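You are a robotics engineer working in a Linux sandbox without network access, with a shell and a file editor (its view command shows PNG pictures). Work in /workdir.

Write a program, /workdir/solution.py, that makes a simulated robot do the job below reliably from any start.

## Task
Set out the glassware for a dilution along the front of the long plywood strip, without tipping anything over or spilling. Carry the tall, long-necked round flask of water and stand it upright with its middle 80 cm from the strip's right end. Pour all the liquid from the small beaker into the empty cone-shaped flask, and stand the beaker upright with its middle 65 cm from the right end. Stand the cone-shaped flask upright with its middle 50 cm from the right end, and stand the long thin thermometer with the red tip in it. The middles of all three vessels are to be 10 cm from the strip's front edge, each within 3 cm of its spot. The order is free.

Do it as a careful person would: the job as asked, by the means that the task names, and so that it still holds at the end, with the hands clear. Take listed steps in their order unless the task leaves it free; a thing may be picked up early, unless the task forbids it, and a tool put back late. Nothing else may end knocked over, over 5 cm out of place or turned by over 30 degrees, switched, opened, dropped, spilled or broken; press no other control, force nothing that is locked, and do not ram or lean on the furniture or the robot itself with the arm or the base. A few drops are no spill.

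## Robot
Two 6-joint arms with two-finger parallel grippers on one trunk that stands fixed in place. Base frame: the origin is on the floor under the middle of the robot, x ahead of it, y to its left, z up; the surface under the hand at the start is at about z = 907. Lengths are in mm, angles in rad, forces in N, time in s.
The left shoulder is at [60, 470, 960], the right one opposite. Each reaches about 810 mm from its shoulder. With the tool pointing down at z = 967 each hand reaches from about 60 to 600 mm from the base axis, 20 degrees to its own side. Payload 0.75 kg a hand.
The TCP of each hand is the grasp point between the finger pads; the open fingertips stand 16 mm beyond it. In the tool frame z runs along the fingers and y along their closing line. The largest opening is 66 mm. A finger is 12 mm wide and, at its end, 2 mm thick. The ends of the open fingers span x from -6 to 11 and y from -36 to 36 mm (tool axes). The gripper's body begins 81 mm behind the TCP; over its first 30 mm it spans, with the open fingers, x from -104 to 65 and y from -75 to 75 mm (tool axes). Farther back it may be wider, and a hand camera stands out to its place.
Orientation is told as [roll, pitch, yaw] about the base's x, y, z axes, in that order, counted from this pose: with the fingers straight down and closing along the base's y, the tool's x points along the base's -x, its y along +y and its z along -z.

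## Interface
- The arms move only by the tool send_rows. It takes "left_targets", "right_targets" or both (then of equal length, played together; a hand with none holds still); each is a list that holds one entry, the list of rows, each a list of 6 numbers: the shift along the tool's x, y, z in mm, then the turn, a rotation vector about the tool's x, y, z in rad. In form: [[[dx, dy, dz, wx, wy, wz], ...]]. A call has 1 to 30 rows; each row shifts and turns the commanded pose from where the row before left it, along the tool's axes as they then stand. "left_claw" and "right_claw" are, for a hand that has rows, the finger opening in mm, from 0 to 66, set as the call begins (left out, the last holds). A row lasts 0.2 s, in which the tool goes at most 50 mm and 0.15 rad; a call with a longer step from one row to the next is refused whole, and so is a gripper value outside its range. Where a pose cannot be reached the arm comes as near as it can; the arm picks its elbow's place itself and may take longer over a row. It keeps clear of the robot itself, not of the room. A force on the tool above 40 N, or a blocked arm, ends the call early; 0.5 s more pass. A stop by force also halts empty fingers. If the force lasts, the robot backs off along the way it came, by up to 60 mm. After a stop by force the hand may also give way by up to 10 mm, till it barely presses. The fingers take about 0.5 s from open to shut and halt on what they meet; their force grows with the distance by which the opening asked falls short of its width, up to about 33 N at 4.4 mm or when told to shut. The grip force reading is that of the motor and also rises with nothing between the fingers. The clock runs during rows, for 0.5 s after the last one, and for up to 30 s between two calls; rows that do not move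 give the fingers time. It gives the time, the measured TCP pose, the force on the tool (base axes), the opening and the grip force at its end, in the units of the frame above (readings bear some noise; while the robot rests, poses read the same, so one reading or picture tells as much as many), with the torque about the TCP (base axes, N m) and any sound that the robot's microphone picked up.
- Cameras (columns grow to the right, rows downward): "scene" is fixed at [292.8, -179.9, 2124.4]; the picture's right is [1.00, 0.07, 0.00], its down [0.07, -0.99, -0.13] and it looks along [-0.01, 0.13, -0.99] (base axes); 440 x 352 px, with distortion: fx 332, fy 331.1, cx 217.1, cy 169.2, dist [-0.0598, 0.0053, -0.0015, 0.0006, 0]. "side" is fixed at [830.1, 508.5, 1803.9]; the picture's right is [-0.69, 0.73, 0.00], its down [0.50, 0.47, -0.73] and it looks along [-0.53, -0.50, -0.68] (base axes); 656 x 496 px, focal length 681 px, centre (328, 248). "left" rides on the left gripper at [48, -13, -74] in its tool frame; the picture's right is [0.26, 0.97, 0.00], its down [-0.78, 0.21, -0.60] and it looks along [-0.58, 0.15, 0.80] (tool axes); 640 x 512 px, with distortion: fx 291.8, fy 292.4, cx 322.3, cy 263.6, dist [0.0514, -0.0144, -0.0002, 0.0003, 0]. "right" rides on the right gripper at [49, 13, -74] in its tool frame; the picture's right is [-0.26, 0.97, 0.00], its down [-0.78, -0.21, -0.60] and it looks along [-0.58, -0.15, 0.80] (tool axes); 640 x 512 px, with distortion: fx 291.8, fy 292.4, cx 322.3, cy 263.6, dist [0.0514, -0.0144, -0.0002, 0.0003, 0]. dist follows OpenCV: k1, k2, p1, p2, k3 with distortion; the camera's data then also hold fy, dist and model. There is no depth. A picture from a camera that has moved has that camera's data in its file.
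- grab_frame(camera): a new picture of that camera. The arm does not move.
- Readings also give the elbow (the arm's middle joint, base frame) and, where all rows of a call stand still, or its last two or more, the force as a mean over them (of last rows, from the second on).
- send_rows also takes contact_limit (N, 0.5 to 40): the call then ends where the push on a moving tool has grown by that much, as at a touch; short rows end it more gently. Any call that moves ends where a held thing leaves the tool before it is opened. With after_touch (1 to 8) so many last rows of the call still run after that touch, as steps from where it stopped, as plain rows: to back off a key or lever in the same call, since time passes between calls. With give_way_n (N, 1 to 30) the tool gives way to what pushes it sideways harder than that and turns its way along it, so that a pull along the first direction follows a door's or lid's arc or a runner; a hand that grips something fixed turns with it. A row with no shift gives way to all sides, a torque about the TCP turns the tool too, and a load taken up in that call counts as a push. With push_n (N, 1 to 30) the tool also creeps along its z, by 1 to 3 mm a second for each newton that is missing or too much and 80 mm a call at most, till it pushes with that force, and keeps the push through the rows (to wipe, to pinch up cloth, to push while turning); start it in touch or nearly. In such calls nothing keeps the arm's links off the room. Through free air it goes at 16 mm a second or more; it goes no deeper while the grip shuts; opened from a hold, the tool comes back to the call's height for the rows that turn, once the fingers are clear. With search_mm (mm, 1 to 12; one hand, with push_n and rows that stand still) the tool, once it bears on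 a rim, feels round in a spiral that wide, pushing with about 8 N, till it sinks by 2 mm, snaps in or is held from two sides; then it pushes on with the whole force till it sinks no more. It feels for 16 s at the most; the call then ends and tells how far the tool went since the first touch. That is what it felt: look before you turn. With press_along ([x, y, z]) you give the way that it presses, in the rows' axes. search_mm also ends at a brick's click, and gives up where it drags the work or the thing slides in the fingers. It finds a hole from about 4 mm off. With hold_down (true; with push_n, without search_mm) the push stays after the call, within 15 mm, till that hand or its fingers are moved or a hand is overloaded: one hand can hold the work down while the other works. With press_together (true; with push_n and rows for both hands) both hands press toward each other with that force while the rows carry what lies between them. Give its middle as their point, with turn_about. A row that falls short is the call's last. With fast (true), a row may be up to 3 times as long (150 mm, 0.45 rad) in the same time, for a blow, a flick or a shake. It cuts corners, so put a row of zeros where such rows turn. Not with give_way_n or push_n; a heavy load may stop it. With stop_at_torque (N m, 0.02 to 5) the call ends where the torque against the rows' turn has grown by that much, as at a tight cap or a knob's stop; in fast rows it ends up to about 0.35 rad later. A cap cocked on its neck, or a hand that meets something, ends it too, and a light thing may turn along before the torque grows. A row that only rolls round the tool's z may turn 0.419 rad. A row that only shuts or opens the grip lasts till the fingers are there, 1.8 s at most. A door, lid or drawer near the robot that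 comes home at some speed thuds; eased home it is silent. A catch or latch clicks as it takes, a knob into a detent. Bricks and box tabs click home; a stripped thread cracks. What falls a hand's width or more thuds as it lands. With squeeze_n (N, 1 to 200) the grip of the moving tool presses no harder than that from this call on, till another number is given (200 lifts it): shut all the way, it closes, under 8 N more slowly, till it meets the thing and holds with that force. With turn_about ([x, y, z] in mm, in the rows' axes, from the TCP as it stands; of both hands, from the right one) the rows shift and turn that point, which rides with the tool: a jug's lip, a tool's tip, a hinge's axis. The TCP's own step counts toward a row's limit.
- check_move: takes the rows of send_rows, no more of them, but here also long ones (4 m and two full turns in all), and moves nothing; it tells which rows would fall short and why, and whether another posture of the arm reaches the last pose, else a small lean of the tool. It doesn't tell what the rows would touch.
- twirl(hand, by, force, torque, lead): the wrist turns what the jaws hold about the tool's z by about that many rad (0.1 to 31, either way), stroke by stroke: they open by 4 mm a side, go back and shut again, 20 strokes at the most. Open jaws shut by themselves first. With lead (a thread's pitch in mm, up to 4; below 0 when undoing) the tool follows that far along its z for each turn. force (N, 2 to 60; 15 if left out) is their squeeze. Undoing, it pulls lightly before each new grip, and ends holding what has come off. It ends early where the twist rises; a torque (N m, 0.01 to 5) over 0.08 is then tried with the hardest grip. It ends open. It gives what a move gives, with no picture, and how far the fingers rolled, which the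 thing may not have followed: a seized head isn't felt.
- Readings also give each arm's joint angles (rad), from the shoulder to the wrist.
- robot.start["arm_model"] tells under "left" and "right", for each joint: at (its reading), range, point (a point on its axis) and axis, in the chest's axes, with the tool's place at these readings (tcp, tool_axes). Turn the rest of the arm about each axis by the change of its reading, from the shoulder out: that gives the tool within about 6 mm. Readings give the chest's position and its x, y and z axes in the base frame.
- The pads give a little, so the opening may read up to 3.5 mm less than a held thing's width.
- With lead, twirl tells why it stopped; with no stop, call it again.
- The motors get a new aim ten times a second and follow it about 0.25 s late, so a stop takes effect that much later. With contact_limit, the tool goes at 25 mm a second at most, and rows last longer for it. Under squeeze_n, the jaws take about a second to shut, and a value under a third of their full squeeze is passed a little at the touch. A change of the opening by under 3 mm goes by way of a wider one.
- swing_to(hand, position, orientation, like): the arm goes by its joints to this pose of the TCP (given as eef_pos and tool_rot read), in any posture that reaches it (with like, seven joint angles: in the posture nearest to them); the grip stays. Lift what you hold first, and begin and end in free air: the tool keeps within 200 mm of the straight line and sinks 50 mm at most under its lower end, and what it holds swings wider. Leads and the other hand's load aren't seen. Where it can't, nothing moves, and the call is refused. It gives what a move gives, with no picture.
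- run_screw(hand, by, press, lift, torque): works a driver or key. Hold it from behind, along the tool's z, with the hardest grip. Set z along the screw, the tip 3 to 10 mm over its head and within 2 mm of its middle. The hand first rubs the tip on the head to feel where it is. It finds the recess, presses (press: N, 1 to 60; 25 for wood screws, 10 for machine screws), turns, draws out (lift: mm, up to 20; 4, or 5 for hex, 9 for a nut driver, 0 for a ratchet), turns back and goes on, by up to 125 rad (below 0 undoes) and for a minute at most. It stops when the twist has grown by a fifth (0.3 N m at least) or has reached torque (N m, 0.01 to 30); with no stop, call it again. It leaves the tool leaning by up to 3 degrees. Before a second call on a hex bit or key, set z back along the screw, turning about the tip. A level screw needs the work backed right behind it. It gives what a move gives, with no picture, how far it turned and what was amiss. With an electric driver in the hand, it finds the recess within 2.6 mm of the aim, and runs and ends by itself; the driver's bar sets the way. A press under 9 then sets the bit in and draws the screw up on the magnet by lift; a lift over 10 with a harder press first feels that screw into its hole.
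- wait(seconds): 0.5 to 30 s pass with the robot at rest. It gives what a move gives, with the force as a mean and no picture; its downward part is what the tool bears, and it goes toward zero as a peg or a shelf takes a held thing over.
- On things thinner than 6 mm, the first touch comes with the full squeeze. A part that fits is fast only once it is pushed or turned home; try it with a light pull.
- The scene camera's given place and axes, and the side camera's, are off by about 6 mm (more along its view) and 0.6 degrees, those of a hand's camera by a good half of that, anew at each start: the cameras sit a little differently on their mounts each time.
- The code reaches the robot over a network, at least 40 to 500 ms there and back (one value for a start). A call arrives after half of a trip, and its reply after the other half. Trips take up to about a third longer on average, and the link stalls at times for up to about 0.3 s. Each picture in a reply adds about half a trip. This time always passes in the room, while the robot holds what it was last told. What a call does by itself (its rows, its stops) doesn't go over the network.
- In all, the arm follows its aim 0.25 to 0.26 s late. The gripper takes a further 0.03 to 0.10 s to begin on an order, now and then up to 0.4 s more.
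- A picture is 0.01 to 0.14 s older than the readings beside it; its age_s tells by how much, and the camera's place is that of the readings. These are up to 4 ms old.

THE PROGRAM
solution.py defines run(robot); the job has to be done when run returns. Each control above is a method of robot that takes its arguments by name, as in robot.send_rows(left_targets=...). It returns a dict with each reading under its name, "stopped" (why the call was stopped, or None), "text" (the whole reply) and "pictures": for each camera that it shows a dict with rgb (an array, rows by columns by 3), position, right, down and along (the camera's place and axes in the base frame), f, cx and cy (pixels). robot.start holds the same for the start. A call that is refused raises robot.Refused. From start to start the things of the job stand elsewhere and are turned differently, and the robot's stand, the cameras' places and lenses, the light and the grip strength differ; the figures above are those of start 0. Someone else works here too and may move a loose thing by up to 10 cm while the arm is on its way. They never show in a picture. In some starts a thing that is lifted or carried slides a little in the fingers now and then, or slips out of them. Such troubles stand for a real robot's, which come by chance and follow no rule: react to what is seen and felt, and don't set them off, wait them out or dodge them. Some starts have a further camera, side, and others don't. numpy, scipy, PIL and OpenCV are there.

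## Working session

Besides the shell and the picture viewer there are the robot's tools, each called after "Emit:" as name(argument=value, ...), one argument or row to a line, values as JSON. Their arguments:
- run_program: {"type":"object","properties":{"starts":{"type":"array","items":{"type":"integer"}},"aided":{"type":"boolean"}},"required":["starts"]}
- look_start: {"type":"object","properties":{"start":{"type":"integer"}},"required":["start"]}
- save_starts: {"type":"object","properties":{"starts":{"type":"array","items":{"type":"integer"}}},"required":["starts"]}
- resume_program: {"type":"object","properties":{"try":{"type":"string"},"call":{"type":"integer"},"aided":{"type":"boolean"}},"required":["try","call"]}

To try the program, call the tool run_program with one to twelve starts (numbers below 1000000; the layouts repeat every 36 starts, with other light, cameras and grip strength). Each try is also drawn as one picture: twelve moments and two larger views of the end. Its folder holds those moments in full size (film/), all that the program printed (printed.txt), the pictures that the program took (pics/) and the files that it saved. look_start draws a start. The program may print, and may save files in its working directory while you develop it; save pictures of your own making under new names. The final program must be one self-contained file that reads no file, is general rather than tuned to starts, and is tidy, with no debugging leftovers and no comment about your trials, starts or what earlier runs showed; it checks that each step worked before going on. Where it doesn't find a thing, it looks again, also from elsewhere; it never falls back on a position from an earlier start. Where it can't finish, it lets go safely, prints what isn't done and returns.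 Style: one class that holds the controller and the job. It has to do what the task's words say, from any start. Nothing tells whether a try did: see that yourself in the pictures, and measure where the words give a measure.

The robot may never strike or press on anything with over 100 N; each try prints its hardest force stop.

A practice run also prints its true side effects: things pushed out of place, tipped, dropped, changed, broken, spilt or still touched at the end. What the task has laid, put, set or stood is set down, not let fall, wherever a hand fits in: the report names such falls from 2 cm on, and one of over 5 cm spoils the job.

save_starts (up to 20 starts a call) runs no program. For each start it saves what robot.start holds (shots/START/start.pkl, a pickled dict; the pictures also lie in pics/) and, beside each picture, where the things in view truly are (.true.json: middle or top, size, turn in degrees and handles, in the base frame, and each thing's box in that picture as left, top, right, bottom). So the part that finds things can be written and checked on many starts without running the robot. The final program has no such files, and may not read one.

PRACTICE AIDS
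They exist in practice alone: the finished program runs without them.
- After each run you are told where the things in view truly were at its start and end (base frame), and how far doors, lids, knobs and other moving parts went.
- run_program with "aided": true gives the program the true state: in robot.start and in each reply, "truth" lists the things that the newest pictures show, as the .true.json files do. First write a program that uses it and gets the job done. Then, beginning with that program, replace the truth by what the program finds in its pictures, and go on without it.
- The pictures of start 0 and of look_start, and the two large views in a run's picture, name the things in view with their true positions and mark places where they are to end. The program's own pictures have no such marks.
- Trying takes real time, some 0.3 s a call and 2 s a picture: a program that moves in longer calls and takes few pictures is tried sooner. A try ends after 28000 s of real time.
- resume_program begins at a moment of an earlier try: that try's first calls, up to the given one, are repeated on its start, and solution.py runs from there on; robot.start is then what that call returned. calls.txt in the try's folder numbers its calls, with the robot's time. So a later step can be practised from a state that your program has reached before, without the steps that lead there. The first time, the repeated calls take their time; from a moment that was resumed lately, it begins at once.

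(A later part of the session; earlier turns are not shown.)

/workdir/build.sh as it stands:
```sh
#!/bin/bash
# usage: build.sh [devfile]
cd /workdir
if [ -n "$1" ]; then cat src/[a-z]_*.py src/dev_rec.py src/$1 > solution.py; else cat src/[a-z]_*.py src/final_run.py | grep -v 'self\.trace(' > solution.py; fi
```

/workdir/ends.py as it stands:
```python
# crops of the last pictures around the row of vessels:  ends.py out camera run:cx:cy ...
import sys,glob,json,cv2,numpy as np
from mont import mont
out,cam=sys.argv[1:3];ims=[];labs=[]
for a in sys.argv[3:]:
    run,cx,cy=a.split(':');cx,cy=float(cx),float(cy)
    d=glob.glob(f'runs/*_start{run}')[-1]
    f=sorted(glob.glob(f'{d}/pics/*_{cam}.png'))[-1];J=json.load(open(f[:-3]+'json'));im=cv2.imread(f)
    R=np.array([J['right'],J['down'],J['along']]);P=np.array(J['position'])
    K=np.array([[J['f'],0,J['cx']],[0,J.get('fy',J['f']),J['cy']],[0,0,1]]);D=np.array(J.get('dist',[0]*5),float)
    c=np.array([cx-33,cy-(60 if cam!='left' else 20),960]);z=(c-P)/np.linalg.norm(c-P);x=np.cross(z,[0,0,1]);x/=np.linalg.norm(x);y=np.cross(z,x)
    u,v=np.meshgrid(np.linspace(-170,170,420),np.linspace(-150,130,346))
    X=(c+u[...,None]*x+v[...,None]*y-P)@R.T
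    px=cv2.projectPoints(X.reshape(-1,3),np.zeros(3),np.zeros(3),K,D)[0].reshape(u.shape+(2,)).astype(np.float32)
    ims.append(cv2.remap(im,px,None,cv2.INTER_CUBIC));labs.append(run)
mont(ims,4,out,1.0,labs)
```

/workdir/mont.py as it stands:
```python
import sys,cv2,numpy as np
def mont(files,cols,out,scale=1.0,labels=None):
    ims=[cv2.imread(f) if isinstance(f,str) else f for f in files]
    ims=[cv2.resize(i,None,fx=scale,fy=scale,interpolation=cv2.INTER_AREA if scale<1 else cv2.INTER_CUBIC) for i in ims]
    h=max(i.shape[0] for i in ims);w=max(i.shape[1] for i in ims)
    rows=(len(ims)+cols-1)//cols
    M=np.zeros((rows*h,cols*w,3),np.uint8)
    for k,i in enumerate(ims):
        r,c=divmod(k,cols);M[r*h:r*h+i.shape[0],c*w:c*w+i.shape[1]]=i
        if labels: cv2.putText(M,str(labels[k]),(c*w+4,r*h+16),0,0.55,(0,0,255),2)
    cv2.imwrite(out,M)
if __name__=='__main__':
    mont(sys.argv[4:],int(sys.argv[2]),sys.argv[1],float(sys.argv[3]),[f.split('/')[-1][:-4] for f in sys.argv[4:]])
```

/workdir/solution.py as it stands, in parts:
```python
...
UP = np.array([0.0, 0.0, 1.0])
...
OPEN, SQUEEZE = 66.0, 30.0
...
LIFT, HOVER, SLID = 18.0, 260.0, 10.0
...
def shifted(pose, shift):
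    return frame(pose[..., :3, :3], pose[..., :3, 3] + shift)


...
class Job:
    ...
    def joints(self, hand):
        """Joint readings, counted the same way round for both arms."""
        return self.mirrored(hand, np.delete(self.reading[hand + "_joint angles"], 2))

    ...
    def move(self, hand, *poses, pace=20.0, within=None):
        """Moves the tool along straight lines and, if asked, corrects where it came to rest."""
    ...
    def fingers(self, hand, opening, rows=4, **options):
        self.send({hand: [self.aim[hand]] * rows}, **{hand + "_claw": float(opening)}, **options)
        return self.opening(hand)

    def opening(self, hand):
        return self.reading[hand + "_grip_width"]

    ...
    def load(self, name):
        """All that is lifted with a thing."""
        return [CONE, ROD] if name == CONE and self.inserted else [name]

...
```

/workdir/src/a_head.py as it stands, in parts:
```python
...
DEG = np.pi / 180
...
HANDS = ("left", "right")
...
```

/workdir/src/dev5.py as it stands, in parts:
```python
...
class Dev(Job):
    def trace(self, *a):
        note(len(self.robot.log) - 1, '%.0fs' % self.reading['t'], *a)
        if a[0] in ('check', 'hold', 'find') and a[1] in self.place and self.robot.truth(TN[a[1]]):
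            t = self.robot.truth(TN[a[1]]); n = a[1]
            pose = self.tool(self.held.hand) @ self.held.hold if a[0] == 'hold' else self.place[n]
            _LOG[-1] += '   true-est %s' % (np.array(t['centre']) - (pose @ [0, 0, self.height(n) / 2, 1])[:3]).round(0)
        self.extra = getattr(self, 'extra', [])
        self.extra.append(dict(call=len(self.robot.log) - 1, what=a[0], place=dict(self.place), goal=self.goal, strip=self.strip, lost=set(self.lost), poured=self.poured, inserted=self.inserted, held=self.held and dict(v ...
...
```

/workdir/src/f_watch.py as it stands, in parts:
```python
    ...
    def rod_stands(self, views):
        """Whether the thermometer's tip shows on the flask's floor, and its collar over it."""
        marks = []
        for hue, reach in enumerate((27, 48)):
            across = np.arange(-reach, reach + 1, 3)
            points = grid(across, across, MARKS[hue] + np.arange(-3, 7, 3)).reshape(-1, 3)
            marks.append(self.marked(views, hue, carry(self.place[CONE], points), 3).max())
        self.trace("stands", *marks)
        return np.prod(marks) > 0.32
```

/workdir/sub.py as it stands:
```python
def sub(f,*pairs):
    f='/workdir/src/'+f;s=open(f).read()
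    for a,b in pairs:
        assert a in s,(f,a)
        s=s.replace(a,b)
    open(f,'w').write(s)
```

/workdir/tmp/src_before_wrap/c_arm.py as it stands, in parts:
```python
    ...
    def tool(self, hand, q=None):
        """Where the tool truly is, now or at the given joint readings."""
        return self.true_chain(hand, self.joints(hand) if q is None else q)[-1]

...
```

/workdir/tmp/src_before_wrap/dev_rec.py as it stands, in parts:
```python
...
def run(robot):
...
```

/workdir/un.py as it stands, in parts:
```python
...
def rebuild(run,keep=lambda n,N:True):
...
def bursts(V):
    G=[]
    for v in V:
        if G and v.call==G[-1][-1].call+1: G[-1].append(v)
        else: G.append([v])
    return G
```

```bash
cd /workdir && export OMP_NUM_THREADS=1 OPENBLAS_NUM_THREADS=1 && python - <<'E'
from sub import sub
sub('f_watch.py',("enumerate((27, 48))","enumerate((39, 63))"),("MARKS[hue] + np.arange(-3, 7, 3)","MARKS[hue] + np.arange(-15, 7, 3)"),("np.prod(marks) > 0.32","np.prod(marks) > 0.22"))
E
./build.sh; cat t17.py; ls runs/019_start133/film | paste -s; grep -v grab runs/019_start133/calls.txt | sed -n '/^27[0-9]/,/^32[0-9]/p' | cut -d' ' -f1,2 | paste -s
```

```text
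"""planner on recombined layouts"""
import t16,t4
from t16 import *
J=[t4.mk(i) for i in range(36)]
def gaps(job): return [min(norm((job.surface(a)[:,None]-job.surface(b))[...,:2]).min() for b in THINGS if b!=a) for a in THINGS]
def goalgap(job): return norm((job.surface(ROD)-job.goal[CONE])[:,:2]).min()
def mk(i):
    rng=np.random.default_rng(i);job=t4.mk(i%36)
    while True:
        for n in THINGS:
            o=J[rng.integers(36)];job.place[n]=shifted(o.place[n],(job.strip-o.strip)[:3,3]+[*rng.uniform(-12,12,2),0])
        m=job.middle(ROD);job.place[ROD]=about(rng.uniform(0,7)*UP,m)@job.place[ROD]
        x=job.ends(ROD,job.place[ROD])[:,0]-job.strip[0,3]
        if min(gaps(job))>35 and x.min()>-45 and x.max()<400: return job
def one(i):
    t16.mk=lambda _:mk(i)
    return str(i)+t16.one(0)[1:]+' gg%.0f'%goalgap(mk(i))
if __name__=='__main__':
    if len(sys.argv)<2:
        print(np.sort([min(gaps(j)) for j in J]).round()[:8],np.sort([goalgap(j) for j in J]).round()[:12])
        for n in THINGS: P=np.array([j.middle(n)-j.strip[:3,3] for j in J]);print(n,P.min(0),P.max(0))
        X=np.array([j.ends(ROD,j.place[ROD])[:,0]-j.strip[0,3] for j in J]);print(X.min(),X.max());print(sorted({tuple(j.strip[:2,3].astype(int).tolist()) for j in J}))
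    else:
        with mp.Pool(2) as p: R=p.map(one,range(*map(int,sys.argv[1:3])),1)
        print(len(R));[print(r) for r in R if 'm3' in r or 'm4' in r or 'FAIL' in r or 'PARK' in r or 'tr|' in r or 'tl' in r]
00_0s.png	01_36s.png	02_103s.png	03_136s.png	04_190s.png	05_240s.png	06_318s.png	07_368s.png	08_410s.png	09_459s.png	10_508s.png	11_537s.png
270 398.2	271 400.6	272 403.6	277 410.0	282 414.6	285 417.9	288 420.4	289 422.5	290 423.9	291 425.2	292 426.6	293 427.9	294 429.3	295 430.6	296 432.0	299 435.2	300 437.0	301 439.3	302 440.7	303 442.0	304 444.6	305 448.6	310 454.1	313 457.8	318 461.2	319 466.5	324 471.1
```

View /workdir/runs/019_start133/film.png

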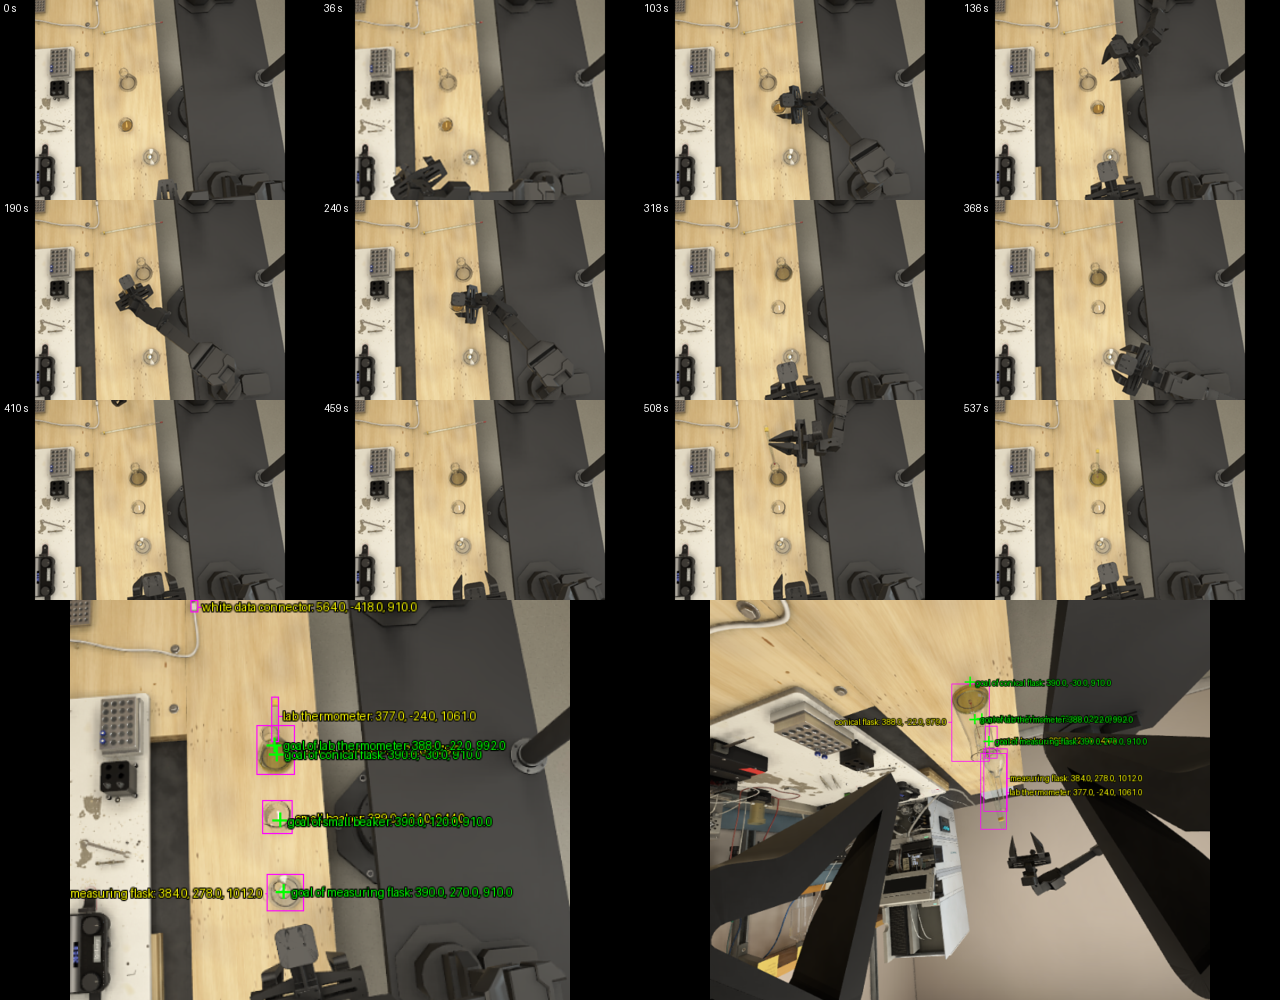

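Emit:
run_program(
  starts=[1021,1038,2005,3012,4006,5013,6024,7038,8023,9032,10016,20021],
  aided=false,
)

```text
start 1021: the program ran to its end; ended at 339 s after 254 calls; force stops 0; side effects: none; picture: runs/020_start1021/film.png
truly, at the start (base frame, mm): small beaker middle [467.0, 59.0, 944.0], turned -173.0 degrees; conical flask middle [329.0, -67.0, 979.0], turned -104.0 degrees; plywood front strip top [371.0, 65.0, 907.0], turned -90.0 degrees; measuring flask middle [447.0, 425.0, 1012.0], turned 34.0 degrees; lab thermometer middle [465.0, -247.0, 912.0], turned -170.0 degrees; white data connector middle [514.0, -468.0, 910.0], turned -85.0 degrees; paper label middle [651.0, 455.0, 921.0], turned -90.0 degrees
truly, at the end (base frame, mm): small beaker middle [338.0, 74.0, 944.0], turned 133.0 degrees; conical flask middle [339.0, -77.0, 979.0], turned -101.0 degrees; plywood front strip top [371.0, 65.0, 907.0], turned -90.0 degrees; measuring flask middle [334.0, 231.0, 1012.0], turned 4.0 degrees; lab thermometer middle [329.0, -71.0, 1061.0], turned 151.0 degrees; white data connector middle [514.0, -468.0, 910.0], turned -85.0 degrees; paper label middle [651.0, 455.0, 921.0], turned -90.0 degrees
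truly, parts that move: stir knob turns from 0 (shut) to 270 (open) degrees: 0 at the start, 0 to 0 on the way, 0 at the end; heat knob turns from 0 (shut) to 270 (open) degrees: 0 at the start, 0 to 0 on the way, 0 at the end; hotplate power switch turns from -12 (shut) to 12 (open) degrees: 12 at the start, 12 to 12 on the way, 12 at the end; clamp jaw turns from -3 (shut) to 25 (open) degrees: -0.8 at the start, -0.8 to -0.8 on the way, -0.8 at the end
Setback: not where it was: thermometer
The glassware is set out.

start 1038: the program ran to its end; ended at 327 s after 234 calls; force stops 0; side effects: none; picture: runs/020_start1038/film.png
truly, at the start (base frame, mm): small beaker middle [368.0, 162.0, 944.0], turned -5.0 degrees; conical flask middle [354.0, -7.0, 979.0], turned -29.0 degrees; plywood front strip top [371.0, 115.0, 907.0], turned -90.0 degrees; measuring flask middle [365.0, 406.0, 1012.0], turned -61.0 degrees; lab thermometer middle [473.0, -181.0, 912.0], turned -92.0 degrees; white data connector middle [514.0, -418.0, 910.0], turned -85.0 degrees; paper label middle [651.0, 505.0, 921.0], turned -90.0 degrees
truly, at the end (base frame, mm): small beaker middle [339.0, 126.0, 944.0], turned -12.0 degrees; conical flask middle [339.0, -22.0, 979.0], turned -26.0 degrees; plywood front strip top [371.0, 115.0, 907.0], turned -90.0 degrees; measuring flask middle [337.0, 277.0, 1012.0], turned -84.0 degrees; lab thermometer middle [330.0, -28.0, 1060.0], turned -146.0 degrees; white data connector middle [514.0, -418.0, 910.0], turned -85.0 degrees; paper label middle [651.0, 505.0, 921.0], turned -90.0 degrees
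truly, parts that move: hotplate power switch turns from -12 (shut) to 12 (open) degrees: 12 at the start, 12 to 12 on the way, 12 at the end; stir knob turns from 0 (shut) to 270 (open) degrees: 0 at the start, 0 to 0 on the way, 0 at the end; heat knob turns from 0 (shut) to 270 (open) degrees: 0 at the start, 0 to 0 on the way, 0 at the end; clamp jaw turns from -3 (shut) to 25 (open) degrees: -0.8 at the start, -0.8 to -0.8 on the way, -0.8 at the end
The glassware is set out.

start 2005: the program ran to its end; ended at 451 s after 261 calls; force stops 0; side effects: none; picture: runs/020_start2005/film.png
truly, at the start (base frame, mm): small beaker middle [444.0, 191.0, 944.0], turned 134.0 degrees; conical flask middle [434.0, -4.0, 979.0], turned -40.0 degrees; plywood front strip top [421.0, 115.0, 907.0], turned -90.0 degrees; measuring flask middle [354.0, 325.0, 1012.0], turned 113.0 degrees; lab thermometer middle [402.0, -269.0, 912.0], turned 7.0 degrees; white data connector middle [564.0, -418.0, 910.0], turned -85.0 degrees
truly, at the end (base frame, mm): small beaker middle [390.0, 126.0, 944.0], turned 131.0 degrees; conical flask middle [390.0, -23.0, 979.0], turned -44.0 degrees; plywood front strip top [421.0, 115.0, 907.0], turned -90.0 degrees; measuring flask middle [388.0, 276.0, 1012.0], turned 103.0 degrees; lab thermometer middle [380.0, -24.0, 1061.0], turned -179.0 degrees; white data connector middle [564.0, -418.0, 910.0], turned -85.0 degrees
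truly, parts that move: hotplate power switch turns from -12 (shut) to 12 (open) degrees: 12 at the start, 12 to 12 on the way, 12 at the end; stir knob turns from 0 (shut) to 270 (open) degrees: 0 at the start, 0 to 0 on the way, 0 at the end; heat knob turns from 0 (shut) to 270 (open) degrees: 0 at the start, 0 to 0 on the way, 0 at the end
The glassware is set out.

start 3012: the program ran to its end; ended at 416 s after 231 calls; force stops 0; side effects: none; picture: runs/020_start3012/film.png
truly, at the start (base frame, mm): small beaker middle [369.0, 65.0, 944.0], turned -145.0 degrees; conical flask middle [364.0, -71.0, 979.0], turned -28.0 degrees; plywood front strip top [371.0, 65.0, 907.0], turned -90.0 degrees; measuring flask middle [403.0, 338.0, 1012.0], turned -152.0 degrees; lab thermometer middle [490.0, -286.0, 912.0], turned 11.0 degrees; white data connector middle [514.0, -468.0, 910.0], turned -85.0 degrees; paper label middle [651.0, 455.0, 921.0], turned -90.0 degrees
truly, at the end (base frame, mm): small beaker middle [341.0, 76.0, 944.0], turned -155.0 degrees; conical flask middle [339.0, -74.0, 979.0], turned -20.0 degrees; plywood front strip top [371.0, 65.0, 907.0], turned -90.0 degrees; measuring flask middle [337.0, 226.0, 1012.0], turned -180.0 degrees; lab thermometer middle [346.0, -82.0, 1061.0], turned -43.0 degrees; white data connector middle [514.0, -468.0, 910.0], turned -85.0 degrees; paper label middle [651.0, 455.0, 921.0], turned -90.0 degrees
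truly, parts that move: stir knob turns from 0 (shut) to 270 (open) degrees: 0 at the start, 0 to 0 on the way, 0 at the end; heat knob turns from 0 (shut) to 270 (open) degrees: 0 at the start, 0 to 0 on the way, 0 at the end; hotplate power switch turns from -12 (shut) to 12 (open) degrees: 12 at the start, 12 to 12 on the way, 12 at the end
The glassware is set out.

start 4006: the program ran to its end; ended at 319 s after 233 calls; force stops 0; side effects: none; picture: runs/020_start4006/film.png
truly, at the start (base frame, mm): small beaker middle [492.0, -47.0, 944.0], turned -147.0 degrees; conical flask middle [529.0, -256.0, 979.0], turned 51.0 degrees; plywood front strip top [421.0, 15.0, 907.0], turned -90.0 degrees; measuring flask middle [476.0, 263.0, 1012.0], turned -66.0 degrees; lab thermometer middle [369.0, -369.0, 912.0], turned -69.0 degrees; white data connector middle [564.0, -518.0, 910.0], turned -85.0 degrees
truly, at the end (base frame, mm): small beaker middle [389.0, 27.0, 944.0], turned -151.0 degrees; conical flask middle [390.0, -121.0, 979.0], turned 75.0 degrees; plywood front strip top [421.0, 15.0, 907.0], turned -90.0 degrees; measuring flask middle [390.0, 178.0, 1012.0], turned -88.0 degrees; lab thermometer middle [387.0, -110.0, 1061.0], turned 104.0 degrees; white data connector middle [564.0, -518.0, 910.0], turned -85.0 degrees
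truly, parts that move: hotplate power switch turns from -12 (shut) to 12 (open) degrees: 12 at the start, 12 to 12 on the way, 12 at the end; heat knob turns from 0 (shut) to 270 (open) degrees: 0 at the start, 0 to 0 on the way, 0 at the end; stir knob turns from 0 (shut) to 270 (open) degrees: 0 at the start, 0 to 0 on the way, 0 at the end
The glassware is set out.

start 5013: the program ran to its end; ended at 493 s after 350 calls; force stops 0; side effects: none; picture: runs/020_start5013/film.png
truly, at the start (base frame, mm): small beaker middle [494.0, 17.0, 944.0], turned 62.0 degrees; conical flask middle [354.0, -82.0, 979.0], turned -18.0 degrees; plywood front strip top [371.0, 65.0, 907.0], turned -90.0 degrees; measuring flask middle [312.0, 276.0, 1012.0], turned 175.0 degrees; lab thermometer middle [390.0, -349.0, 912.0], turned -87.0 degrees; white data connector middle [514.0, -468.0, 910.0], turned -85.0 degrees; paper label middle [651.0, 455.0, 921.0], turned -90.0 degrees
truly, at the end (base frame, mm): small beaker middle [338.0, 79.0, 944.0], turned 114.0 degrees; conical flask middle [339.0, -73.0, 979.0], turned -11.0 degrees; plywood front strip top [371.0, 65.0, 907.0], turned -90.0 degrees; measuring flask middle [339.0, 229.0, 1012.0], turned 177.0 degrees; lab thermometer middle [331.0, -65.0, 1060.0], turned 122.0 degrees; white data connector middle [514.0, -468.0, 910.0], turned -85.0 degrees; paper label middle [651.0, 455.0, 921.0], turned -90.0 degrees
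truly, parts that move: stir knob turns from 0 (shut) to 270 (open) degrees: 0 at the start, 0 to 0 on the way, 0 at the end; heat knob turns from 0 (shut) to 270 (open) degrees: 0 at the start, 0 to 0 on the way, 0 at the end; hotplate power switch turns from -12 (shut) to 12 (open) degrees: 12 at the start, 12 to 12 on the way, 12 at the end
Setback: a move ended early: stopped in row 13 (right hand): the held thing left the tool; the commanded pose is now the measured one
Setback: a move ended early: stopped in row 7 (right hand): the held thing left the tool; the commanded pose is now the measured one
The glassware is set out.

start 6024: the program ran to its end; ended at 347 s after 267 calls; force stops 0; side effects: none; picture: runs/020_start6024/film.png
truly, at the start (base frame, mm): small beaker middle [383.0, 80.0, 944.0], turned -92.0 degrees; conical flask middle [408.0, -80.0, 979.0], turned -73.0 degrees; plywood front strip top [421.0, 15.0, 907.0], turned -90.0 degrees; measuring flask middle [482.0, 334.0, 1012.0], turned -120.0 degrees; lab thermometer middle [357.0, -358.0, 912.0], turned 80.0 degrees; white data connector middle [564.0, -518.0, 910.0], turned -85.0 degrees
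truly, at the end (base frame, mm): small beaker middle [391.0, 26.0, 944.0], turned -107.0 degrees; conical flask middle [389.0, -124.0, 979.0], turned -73.0 degrees; plywood front strip top [421.0, 15.0, 907.0], turned -90.0 degrees; measuring flask middle [390.0, 179.0, 1012.0], turned -150.0 degrees; lab thermometer middle [396.0, -132.0, 1061.0], turned -51.0 degrees; white data connector middle [564.0, -518.0, 910.0], turned -85.0 degrees
truly, parts that move: hotplate power switch turns from -12 (shut) to 12 (open) degrees: 12 at the start, 12 to 12 on the way, 12 at the end; heat knob turns from 0 (shut) to 270 (open) degrees: 0 at the start, 0 to 0 on the way, 0 at the end; stir knob turns from 0 (shut) to 270 (open) degrees: 0 at the start, 0 to 0 on the way, 0 at the end
The glassware is set out.

start 7038: the program ran to its end; ended at 390 s after 230 calls; force stops 0; side effects: none; picture: runs/020_start7038/film.png
truly, at the start (base frame, mm): small beaker middle [559.0, 224.0, 944.0], turned 106.0 degrees; conical flask middle [571.0, -15.0, 979.0], turned -50.0 degrees; plywood front strip top [471.0, 165.0, 907.0], turned -90.0 degrees; measuring flask middle [484.0, 337.0, 1012.0], turned -61.0 degrees; lab thermometer middle [408.0, -226.0, 912.0], turned -128.0 degrees; white data connector middle [614.0, -368.0, 910.0], turned -85.0 degrees
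truly, at the end (base frame, mm): small beaker middle [436.0, 172.0, 944.0], turned 15.0 degrees; conical flask middle [440.0, 26.0, 979.0], turned -44.0 degrees; plywood front strip top [471.0, 165.0, 907.0], turned -90.0 degrees; measuring flask middle [434.0, 322.0, 1012.0], turned -68.0 degrees; lab thermometer middle [430.0, 23.0, 1060.0], turned -160.0 degrees; white data connector middle [614.0, -368.0, 910.0], turned -85.0 degrees
truly, parts that move: stir knob turns from 0 (shut) to 270 (open) degrees: 0 at the start, 0 to 0 on the way, 0 at the end; heat knob turns from 0 (shut) to 270 (open) degrees: 0 at the start, 0 to 0 on the way, 0 at the end; hotplate power switch turns from -12 (shut) to 12 (open) degrees: 12 at the start, 12 to 12 on the way, 12 at the end
The glassware is set out.

start 8023: the program ran to its end; ended at 338 s after 236 calls; force stops 0; side effects: none; picture: runs/020_start8023/film.png
truly, at the start (base frame, mm): small beaker middle [434.0, -18.0, 944.0], turned -17.0 degrees; conical flask middle [518.0, -187.0, 979.0], turned -132.0 degrees; plywood front strip top [471.0, 65.0, 907.0], turned -90.0 degrees; measuring flask middle [542.0, 338.0, 1012.0], turned 22.0 degrees; lab thermometer middle [423.0, -327.0, 912.0], turned -92.0 degrees; white data connector middle [614.0, -468.0, 910.0], turned -85.0 degrees
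truly, at the end (base frame, mm): small beaker middle [441.0, 77.0, 944.0], turned -24.0 degrees; conical flask middle [440.0, -73.0, 979.0], turned -116.0 degrees; plywood front strip top [471.0, 65.0, 907.0], turned -90.0 degrees; measuring flask middle [438.0, 227.0, 1012.0], turned -4.0 degrees; lab thermometer middle [430.0, -69.0, 1061.0], turned 161.0 degrees; white data connector middle [614.0, -468.0, 910.0], turned -85.0 degrees
truly, parts that move: heat knob turns from 0 (shut) to 270 (open) degrees: 0 at the start, 0 to 0 on the way, 0 at the end; stir knob turns from 0 (shut) to 270 (open) degrees: 0 at the start, 0 to 0 on the way, 0 at the end; hotplate power switch turns from -12 (shut) to 12 (open) degrees: 12 at the start, 12 to 12 on the way, 12 at the end; clamp jaw turns from -3 (shut) to 25 (open) degrees: -0.8 at the start, -0.8 to -0.8 on the way, -0.8 at the end
Setback: the round flask has slid in the fingers
The glassware is set out.

start 9032: the program ran to its end; ended at 308 s after 222 calls; force stops 0; side effects: none; picture: runs/020_start9032/film.png
truly, at the start (base frame, mm): small beaker middle [429.0, 226.0, 944.0], turned 109.0 degrees; conical flask middle [411.0, -44.0, 979.0], turned -66.0 degrees; plywood front strip top [421.0, 215.0, 907.0], turned -90.0 degrees; measuring flask middle [462.0, 377.0, 1012.0], turned -38.0 degrees; lab thermometer middle [392.0, -232.0, 912.0], turned 40.0 degrees; white data connector middle [564.0, -318.0, 910.0], turned -85.0 degrees
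truly, at the end (base frame, mm): small beaker middle [389.0, 223.0, 944.0], turned 65.0 degrees; conical flask middle [389.0, 73.0, 979.0], turned -58.0 degrees; plywood front strip top [421.0, 215.0, 907.0], turned -90.0 degrees; measuring flask middle [387.0, 374.0, 1012.0], turned -32.0 degrees; lab thermometer middle [383.0, 83.0, 1059.0], turned 125.0 degrees; white data connector middle [564.0, -318.0, 910.0], turned -85.0 degrees
truly, parts that move: stir knob turns from 0 (shut) to 270 (open) degrees: 0 at the start, 0 to 0 on the way, 0 at the end; heat knob turns from 0 (shut) to 270 (open) degrees: 0 at the start, 0 to 0 on the way, 0 at the end; hotplate power switch turns from -12 (shut) to 12 (open) degrees: 12 at the start, 12 to 12 on the way, 12 at the end
The glassware is set out.

start 10016: the program ran to its end; ended at 306 s after 233 calls; force stops 0; side effects: none; picture: runs/020_start10016/film.png
truly, at the start (base frame, mm): small beaker middle [485.0, 1.0, 944.0], turned 82.0 degrees; conical flask middle [559.0, -130.0, 979.0], turned 8.0 degrees; plywood front strip top [471.0, 65.0, 907.0], turned -90.0 degrees; measuring flask middle [592.0, 322.0, 1012.0], turned 142.0 degrees; lab thermometer middle [496.0, -347.0, 912.0], turned 68.0 degrees; white data connector middle [614.0, -468.0, 910.0], turned -85.0 degrees
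truly, at the end (base frame, mm): small beaker middle [441.0, 76.0, 944.0], turned 78.0 degrees; conical flask middle [438.0, -74.0, 979.0], turned 22.0 degrees; plywood front strip top [471.0, 65.0, 907.0], turned -90.0 degrees; measuring flask middle [435.0, 227.0, 1012.0], turned 122.0 degrees; lab thermometer middle [447.0, -80.0, 1061.0], turned -24.0 degrees; white data connector middle [614.0, -468.0, 910.0], turned -85.0 degrees
truly, parts that move: hotplate power switch turns from -12 (shut) to 12 (open) degrees: 12 at the start, 12 to 12 on the way, 12 at the end; heat knob turns from 0 (shut) to 270 (open) degrees: 0 at the start, 0 to 0 on the way, 0 at the end; stir knob turns from 0 (shut) to 270 (open) degrees: 0 at the start, 0 to 0 on the way, 0 at the end; clamp jaw turns from -3 (shut) to 25 (open) degrees: -0.8 at the start, -0.8 to -0.8 on the way, -0.8 at the end
The glassware is set out.

start 20021: the program ran to its end; ended at 417 s after 309 calls; force stops 0; side effects: none; picture: runs/020_start20021/film.png
truly, at the start (base frame, mm): small beaker middle [420.0, 34.0, 944.0], turned 102.0 degrees; conical flask middle [419.0, -80.0, 979.0], turned -155.0 degrees; plywood front strip top [421.0, 115.0, 907.0], turned -90.0 degrees; measuring flask middle [361.0, 312.0, 1012.0], turned 7.0 degrees; lab thermometer middle [398.0, -295.0, 912.0], turned -62.0 degrees; white data connector middle [564.0, -418.0, 910.0], turned -85.0 degrees
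truly, at the end (base frame, mm): small beaker middle [388.0, 125.0, 944.0], turned 117.0 degrees; conical flask middle [387.0, -24.0, 979.0], turned -142.0 degrees; plywood front strip top [421.0, 115.0, 907.0], turned -90.0 degrees; measuring flask middle [387.0, 274.0, 1012.0], turned 1.0 degrees; lab thermometer middle [376.0, -24.0, 1061.0], turned 168.0 degrees; white data connector middle [564.0, -418.0, 910.0], turned -85.0 degrees
truly, parts that move: hotplate power switch turns from -12 (shut) to 12 (open) degrees: 12 at the start, 12 to 12 on the way, 12 at the end; stir knob turns from 0 (shut) to 270 (open) degrees: 0 at the start, 0 to 0 on the way, 0 at the end; heat knob turns from 0 (shut) to 270 (open) degrees: 0 at the start, 0 to 0 on the way, 0 at the end
Setback: the beaker has slid in the fingers
Setback: the beaker hangs too low in the fingers to pour from it
The glassware is set out.
```

```bash
cd /workdir && export OMP_NUM_THREADS=1 OPENBLAS_NUM_THREADS=1
A="1021:371:65 1038:371:115 2005:421:115 3012:371:65 4006:421:15 5013:371:65 6024:421:15 7038:471:165 8023:471:65 9032:421:215 10016:471:65 20021:421:115"
python ends.py tmp/e_side.png side $A; python ends.py tmp/e_right.png right $A
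cat > tl.py <<'E'
from un import *
job,V=rebuild(sys.argv[1]);o=[]
for g in bursts(V[18:]):
    T={h:job.tool(h,g[0].q[h]) for h in HANDS};h=min(HANDS,key=lambda h:T[h][2,3])
    o.append(f'{g[0].call}{h[0]}:%.0f,%.0f,%.0f'%tuple(T[h][:3,3]-[0,0,job.table]))
print(*o)
E
python tl.py runs/020_start5013
```

```text
42l:462,36,260 47l:458,36,158 51l:457,36,59 54l:493,17,28 59l:494,18,46 64l:428,44,44 69l:338,78,43 86l:331,394,306 92r:303,45,267 97r:303,52,161 101r:305,60,61 104r:343,77,28 108r:344,78,46 113r:304,11,47 118r:279,-27,133 123r:310,-48,159 135r:280,-26,136 137r:298,7,68 142r:340,78,47 158l:331,393,305 163r:335,-110,262 168r:333,-109,158 171r:356,-81,123 175r:357,-80,138 180r:340,-72,140 195l:331,394,309 200l:282,298,257 205l:283,296,206 209l:311,274,172 213l:311,276,188 218l:337,227,188 233l:330,394,308 238r:392,-400,260 243r:390,-400,166 246r:391,-400,67 258r:393,-400,19 268l:331,393,308 273r:299,-298,301 276r:358,-411,295 282r:434,-476,260 287r:429,-475,163 290r:432,-475,67 302r:432,-474,19 311l:329,393,311 316r:300,-300,297 319r:369,-443,277 325r:425,-477,260 330r:425,-477,164 333r:424,-479,67 344r:422,-477,17 351l:331,383,337 356l:331,383,337 361r:326,-74,323 371l:331,393,310
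```

View /workdir/tmp/e_side.png

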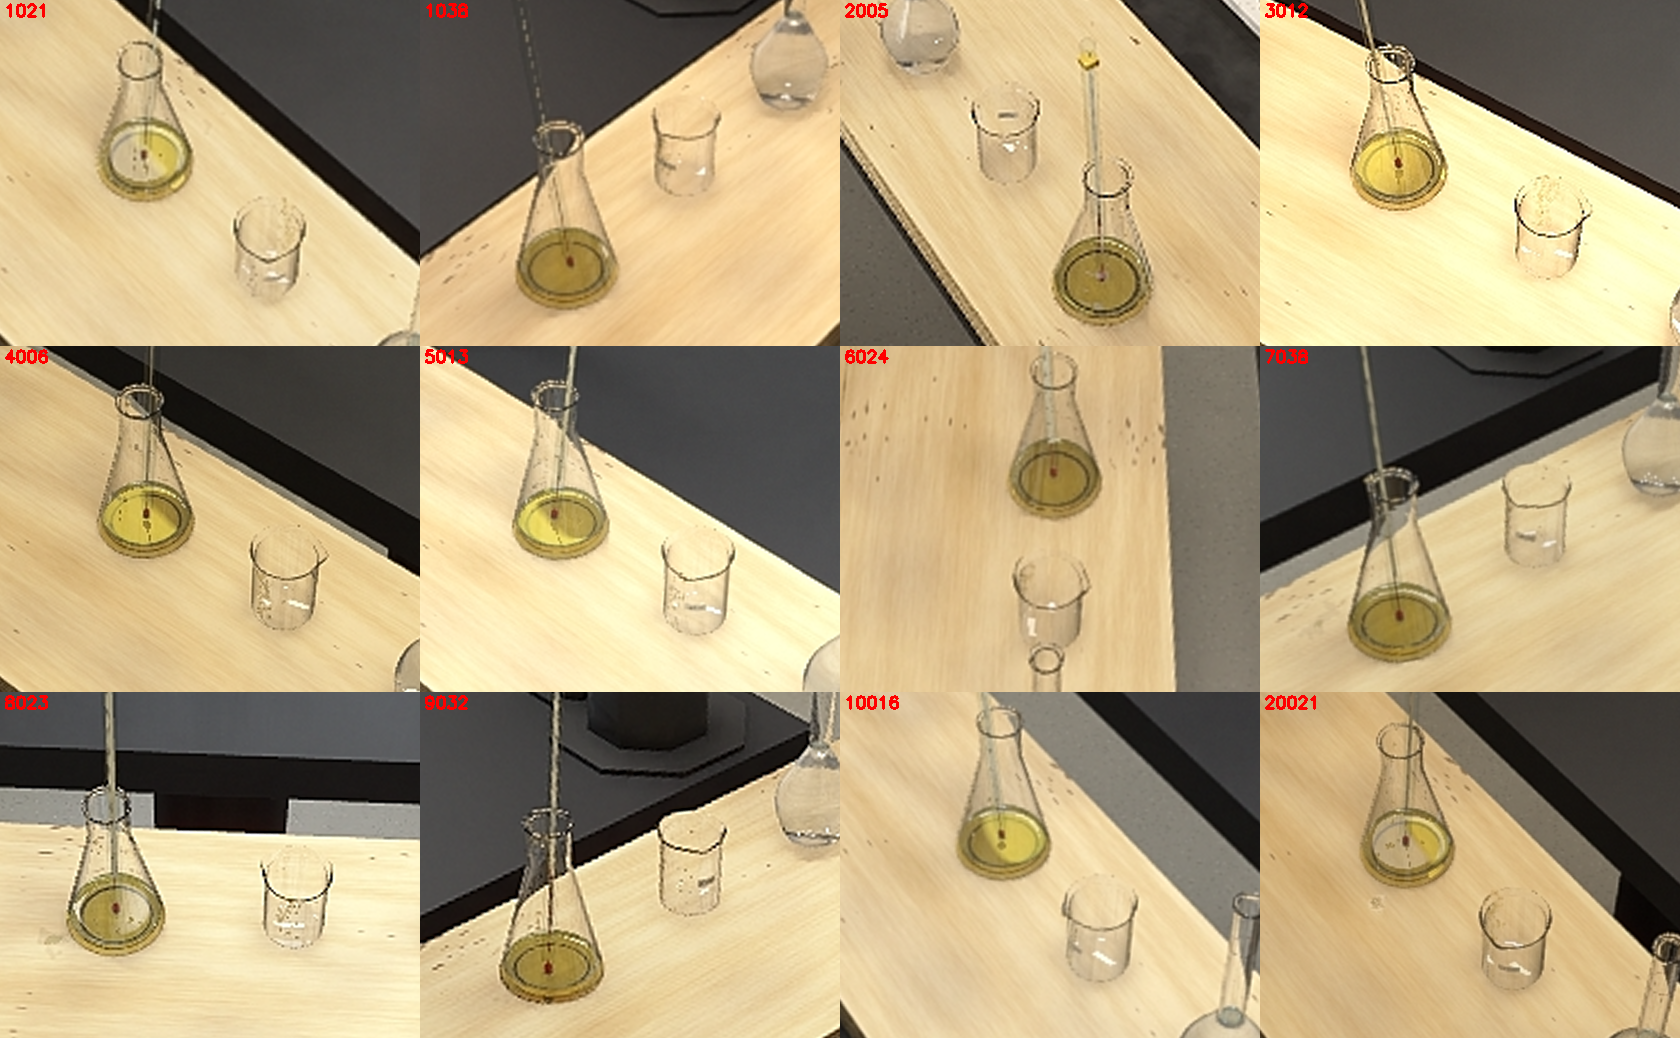

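```bash
cd /workdir && export OMP_NUM_THREADS=1 OPENBLAS_NUM_THREADS=1
cat > t21.py <<'E'
from un import *
import multiprocessing as mp
def one(run):
    job,V=rebuild(run,lambda n,N:n>N-140);o=[]
    for g in bursts(V[18:]):
        T=job.tool('right',g[0].q['right'])
        if T[2,3]-job.table<26 and T[2,2]<-.85: o.append('%.1f/%.0f'%(T[2,3]-job.table,np.arccos(-T[2,2])/DEG))
    return run.split('start')[1]+':'+','.join(o)
if __name__=='__main__':
    with mp.Pool(2) as p: print(*p.map(one,sorted(glob.glob('runs/01[789]_*')+glob.glob('runs/02*')),1))
E
timeout 570 python t21.py; cat show.py; cat src/dev4.py src/dev_rec.py
```

```text
108:16.7/0 109:17.7/0 110:17.4/1,19.0/1 111:17.3/1 112:15.9/0 113:17.9/1 114:21.0/1 115:15.9/1 116:23.4/1 117:19.4/0 118:16.1/1 119:19.8/12 120:19.0/1 121:19.0/1,17.5/0 122:20.4/1 123:16.7/1 124:18.5/1 125:20.2/0 126:15.6/0 127:19.3/1 128:17.8/0 129:16.9/0 130:17.7/1 131:19.6/1 132:17.5/0 133:23.1/13,19.1/12 134:17.0/1 135:17.7/1 136:19.5/0 137:17.5/0 138:16.0/25 139:19.5/1 140:21.5/13 141:20.6/12 142:16.2/1 143:17.2/0 10016:18.7/0 1021:17.6/0 1038:18.9/24 20021:18.1/1 2005:22.6/12 3012:17.5/1 4006:15.5/0 5013:18.8/0,18.5/1,17.2/0 6024:18.3/0 7038:20.5/1 8023:16.6/0 9032:20.7/12
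"""show.py run [from to] : compact notes"""
import sys,re
run=sys.argv[1];rng=list(map(int,sys.argv[2:4]))
for l in open(f'/workdir/runs/{run}/notes.txt'):
    l=l.strip();m=re.match(r'(drive )?(\d+)',l)
    if not m: print(l[:150]);continue
    k=int(m[2])
    l=re.sub(r"np.float64\(([-\d.]+)\)",r"\1",l);l=re.sub(r"\('scene'[^)]*\)","ALL",l).replace("('left', 'right')","LR").replace('conical flask','cone').replace('round flask','round').replace('thermometer','rod')
    l=re.sub(r' +',' ',l).replace('. ',' ').replace('.]',']').replace('[ ','[').replace(' ]',']').replace('true-est','T')
    if rng:
        if rng[0]<=k<=rng[1] and (len(sys.argv)<5 or re.search(sys.argv[4],l)): print(l[:170])
    elif not m[1] and ' check ' not in l: print(l[:150])


TN = {ROUND: 'measuring', BEAKER: 'beaker', CONE: 'conical', ROD: 'thermometer'}
class Dev(Job):
    def trace(self, *a):
        note(len(self.robot.log) - 1, '%.0fs' % self.reading['t'], *a)
        if a[0] in ('check', 'hold', 'find') and a[1] in self.place and self.robot.truth(TN[a[1]]):
            t = self.robot.truth(TN[a[1]]); n = a[1]
            pose = self.tool(self.held.hand) @ self.held.hold if a[0] == 'hold' else self.place[n]
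            _LOG[-1] += '   true-est %s' % (np.array(t['centre']) - (pose @ [0, 0, self.height(n) / 2, 1])[:3]).round(0)
        self.extra = getattr(self, 'extra', [])
        self.extra.append(dict(call=len(self.robot.log) - 1, what=a[0], place=dict(self.place), goal=self.goal, strip=self.strip, lost=set(self.lost), poured=self.poured, inserted=self.inserted, held=self.held and dict(vars(self.held))))
    def drive(self, paths, pace=32.0):
        super().drive(paths, pace)
        for h, p in paths.items():
            note('      drive', len(self.robot.log) - 1, h, self.tool(h)[:3, 3].round(), (self.tool(h) - self.tool(h, p[-1]))[:3, 3].round(1), (1000*self.trim[h]).round(), self.reading[h+'_ft_force'], self.opening(h), self.reading.get('sound', ''))
    def __init__(self, robot):
        super().__init__(robot)
        seed = int(np.asarray(robot.start['pictures']['scene']['rgb']).sum())
        if seed % 2: self.cameras = tuple(c for c in self.cameras if c != 'side')
        note(0, 'cameras', '-'.join(self.cameras), 'of', len(robot.start['pictures']))


RESUME = None
class Recorder:
    def __init__(self, robot):
        self.robot, self.start, self.Refused = robot, robot.start, robot.Refused
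        self.prefix = []
        if RESUME:
            import pickle
            self.prefix = pickle.load(open('/workdir/runs/%s/log.pkl' % RESUME[0], 'rb'))[:RESUME[1] + 1]
            for r in self.prefix:
                for p in r.get('pictures', {}).values(): p['rgb'] = cv2.imdecode(p.pop('png'), 1)
            self.start = self.prefix[0]
        self.log = [self.start]
    def __getattr__(self, name):
        def call(**kw):
            r = self.prefix[len(self.log)] if len(self.log) < len(self.prefix) else getattr(self.robot, name)(**kw)
            if 'call' in r and r['call'] != (name, kw): note('DIVERGED', len(self.log), name, r['call'][0])
            r['call'] = (name, kw)
            self.log.append(r)
            return r
        return call
    def truth(self, name):
        for r in self.log[::-1]:
            for o in r.get('truth', []):
                if name in o['name']: return o

_LOG = []
def note(*a):
    _LOG.append(' '.join(str(np.round(x, 2)) if isinstance(x, (np.ndarray, float, np.floating)) else str(x) for x in a))

def run(robot):
    import pickle
    np.set_printoptions(suppress=True, linewidth=200)
    rec = Recorder(robot)
    job = Dev(rec)
    try:
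        job.run()
    finally:
        open('notes.txt', 'w').write('\n'.join(_LOG) + '\n')
        for r in rec.log:
            for p in r.get('pictures', {}).values():
                p['png'] = cv2.imencode('.png', np.ascontiguousarray(p.pop('rgb')))[1]
        pickle.dump(rec.log, open('log.pkl', 'wb'))
        pickle.dump(dict(errors=job.errors, table=job.table, slack={v.camera: v.slack for v in job.views if v.camera not in HANDS}, extra=getattr(job,'extra',None)), open('cal.pkl', 'wb'))
```

```bash
cd /workdir && cp solution.py keep_v2.py && cat > src/probe.py <<'E'


def run(robot):
    import pickle
    np.set_printoptions(suppress=True, linewidth=200, precision=1)
    s = pickle.load(open('/workdir/shots/25/start.pkl', 'rb')); s.update({k: v for k, v in robot.start.items() if k != 'pictures'})
    class R:
        start = s; Refused = robot.Refused
        def __getattr__(self, n): return getattr(robot, n)
    job = Job(R()); h = 'right'; T0 = job.tool(h)
    def rod():
        r = robot.grab_frame(camera='right'); return [o['centre'] for o in r['truth'] if 'thermo' in o['name']]
    def step(d, n=1):
        v = job.tool(h)[:3, :3].T @ (d * UP)
        job.reading = robot.send_rows(right_targets=[[[*v, 0, 0, 0]] * n + [[0] * 6] * 2])
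        return '%+.1f' % (job.tool(h) - T0)[2, 3]
    print('rod', rod(), 'tool', T0[:3, 3])
    if PROBE:
        print('down', *[step(-2) for _ in range(PROBE)], job.reading['right_ft_force'])
        print('up', *[step(2) for _ in range(BACK)], job.reading['right_ft_force'])
    job.aim[h] = job.joints(h)
    print('shut', job.fingers(h, 0, rows=5, squeeze_n=SQUEEZE), (job.tool(h) - T0)[:3, 3], rod())
    try:
        job.move(h, shifted(job.tool(h), LIFT * UP), pace=8); print('lift', job.opening(h), (job.tool(h) - T0)[:3, 3], rod())
        job.move(h, shifted(job.tool(h), 200 * UP), pace=22); print('high', job.opening(h), (job.tool(h) - T0)[:3, 3], rod())
    except Setback as e:
        print(e, job.opening(h), (job.tool(h) - T0)[:3, 3], rod())
E
cat > mkprobe.sh <<'E'
cat src/[a-z]_*.py src/probe.py | grep -v 'self\.trace(' > solution.py; echo "PROBE, BACK = $1, $2" >> solution.py
E
bash mkprobe.sh 0 0
```

```text
(no output)
```

Emit:
resume_program(
  try="019_start133",
  call=296,
  aided=true,
)

```text
start 133: the program ran to its end; ended at 439 s after 7 calls; force stops 0; side effects: none; picture: runs/021_start133/film.png
truly, at the start (base frame, mm): small beaker middle [444.0, 191.0, 944.0], turned 134.0 degrees; conical flask middle [434.0, -4.0, 979.0], turned -40.0 degrees; plywood front strip top [421.0, 115.0, 907.0], turned -90.0 degrees; measuring flask middle [354.0, 325.0, 1012.0], turned 113.0 degrees; lab thermometer middle [402.0, -269.0, 912.0], turned 7.0 degrees; white data connector middle [564.0, -418.0, 910.0], turned -85.0 degrees
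truly, at the end (base frame, mm): small beaker middle [389.0, 124.0, 944.0], turned 116.0 degrees; conical flask middle [388.0, -22.0, 979.0], turned -47.0 degrees; plywood front strip top [421.0, 115.0, 907.0], turned -90.0 degrees; measuring flask middle [384.0, 278.0, 1012.0], turned 110.0 degrees; lab thermometer middle [403.0, -264.0, 913.0], turned 6.0 degrees; white data connector middle [564.0, -418.0, 910.0], turned -85.0 degrees; aluminum vial block middle [722.0, -108.0, 940.0], turned -90.0 degrees; white data cable middle [750.0, -335.0, 913.0]; vial cap middle [749.0, -81.0, 971.0], turned -90.0 degrees; vial cap middle [749.0, -63.0, 971.0], turned -90.0 degrees; open vial middle [710.0, 35.0, 965.0], turned -90.0 degrees; open vial middle [737.0, 35.0, 965.0], turned -90.0 degrees
truly, parts that move: hotplate power switch turns from -12 (shut) to 12 (open) degrees: 12 at the start, 12 to 12 on the way, 12 at the end; stir knob turns from 0 (shut) to 270 (open) degrees: 0 at the start, 0 to 0 on the way, 0 at the end; heat knob turns from 0 (shut) to 270 (open) degrees: 0 at the start, 0 to 0 on the way, 0 at the end
rod [[402.0, -269.0, 912.0]] tool [ 448.5 -259.7  931.8]
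shut 9.3 [ 0.  -0.2  1.3] [[402.0, -268.0, 913.0]]
lift 9.3 [ 2.6  0.9 37.3] [[405.0, -266.0, 947.0]]
a move ended early: stopped in row 7 (right hand): the held thing left the tool; the commanded pose is now the measured one 0.0 [  2.9   0.8 125.6] [[403.0, -264.0, 913.0]]
```

```bash
cd /workdir && bash mkprobe.sh 10 0
```

```text
(no output)
```

Emit:
resume_program(
  try="019_start133",
  call=296,
  aided=true,
)

```text
start 133: the program ran to its end; ended at 454 s after 17 calls; force stops 0; side effects: thermometer is still touched; picture: runs/022_start133/film.png
truly, at the start (base frame, mm): small beaker middle [444.0, 191.0, 944.0], turned 134.0 degrees; conical flask middle [434.0, -4.0, 979.0], turned -40.0 degrees; plywood front strip top [421.0, 115.0, 907.0], turned -90.0 degrees; measuring flask middle [354.0, 325.0, 1012.0], turned 113.0 degrees; lab thermometer middle [402.0, -269.0, 912.0], turned 7.0 degrees; white data connector middle [564.0, -418.0, 910.0], turned -85.0 degrees
truly, at the end (base frame, mm): small beaker middle [389.0, 124.0, 944.0], turned 116.0 degrees; conical flask middle [388.0, -22.0, 979.0], turned -47.0 degrees; plywood front strip top [421.0, 115.0, 907.0], turned -90.0 degrees; measuring flask middle [384.0, 278.0, 1012.0], turned 110.0 degrees; lab thermometer middle [404.0, -263.0, 1123.0], turned 5.0 degrees; white data connector middle [564.0, -418.0, 910.0], turned -85.0 degrees; aluminum vial block middle [722.0, -108.0, 940.0], turned -90.0 degrees; white data cable middle [750.0, -335.0, 913.0]; vial cap middle [749.0, -81.0, 971.0], turned -90.0 degrees; vial cap middle [749.0, -63.0, 971.0], turned -90.0 degrees; open vial middle [710.0, 35.0, 965.0], turned -90.0 degrees; open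 vial middle [737.0, 35.0, 965.0], turned -90.0 degrees
rod [[402.0, -269.0, 912.0]] tool [ 448.5 -259.7  931.8]
down +1.1 +1.4 +1.1 +1.1 +0.8 +0.3 -1.6 -1.4 -2.0 -3.6 [1.5, 1.0, 4.5]
up [1.5, 1.0, 4.5]
shut 9.6 [ 3.4  2.2 -4.5] [[402.0, -266.0, 912.0]]
lift 9.5 [ 4.2  2.6 15. ] [[403.0, -265.0, 932.0]]
high 9.7 [  4.2   2.5 215.4] [[404.0, -263.0, 1123.0]]
```

```bash
cd /workdir && bash mkprobe.sh 10 0 && sed -i 's/step(-2) for/step(-0.2) for/' solution.py
```

```text
(no output)
```

Emit:
resume_program(
  try="019_start133",
  call=296,
  aided=true,
)

```text
start 133: the program ran to its end; ended at 454 s after 17 calls; force stops 0; side effects: none; picture: runs/023_start133/film.png
truly, at the start (base frame, mm): small beaker middle [444.0, 191.0, 944.0], turned 134.0 degrees; conical flask middle [434.0, -4.0, 979.0], turned -40.0 degrees; plywood front strip top [421.0, 115.0, 907.0], turned -90.0 degrees; measuring flask middle [354.0, 325.0, 1012.0], turned 113.0 degrees; lab thermometer middle [402.0, -269.0, 912.0], turned 7.0 degrees; white data connector middle [564.0, -418.0, 910.0], turned -85.0 degrees
truly, at the end (base frame, mm): small beaker middle [389.0, 124.0, 944.0], turned 116.0 degrees; conical flask middle [388.0, -22.0, 979.0], turned -47.0 degrees; plywood front strip top [421.0, 115.0, 907.0], turned -90.0 degrees; measuring flask middle [384.0, 278.0, 1012.0], turned 110.0 degrees; lab thermometer middle [402.0, -266.0, 913.0], turned 7.0 degrees; white data connector middle [564.0, -418.0, 910.0], turned -85.0 degrees; aluminum vial block middle [722.0, -108.0, 940.0], turned -90.0 degrees; vial cap middle [749.0, -81.0, 971.0], turned -90.0 degrees; white data cable middle [750.0, -335.0, 913.0]; vial cap middle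 [749.0, -63.0, 971.0], turned -90.0 degrees; open vial middle [710.0, 35.0, 965.0], turned -90.0 degrees
rod [[402.0, -269.0, 912.0]] tool [ 448.5 -259.7  931.8]
down +0.9 +0.9 +0.9 +1.6 +2.1 +2.1 +2.1 +2.1 +2.5 +3.3 [2.1, 0.7, -2.1]
up [2.1, 0.7, -2.1]
shut 0.2 [2.2 1.1 7.1] [[402.0, -266.0, 913.0]]
lift 0.2 [ 4.4  2.  37.9] [[402.0, -266.0, 913.0]]
high 0.2 [  3.5   1.3 241.9] [[402.0, -266.0, 913.0]]
```

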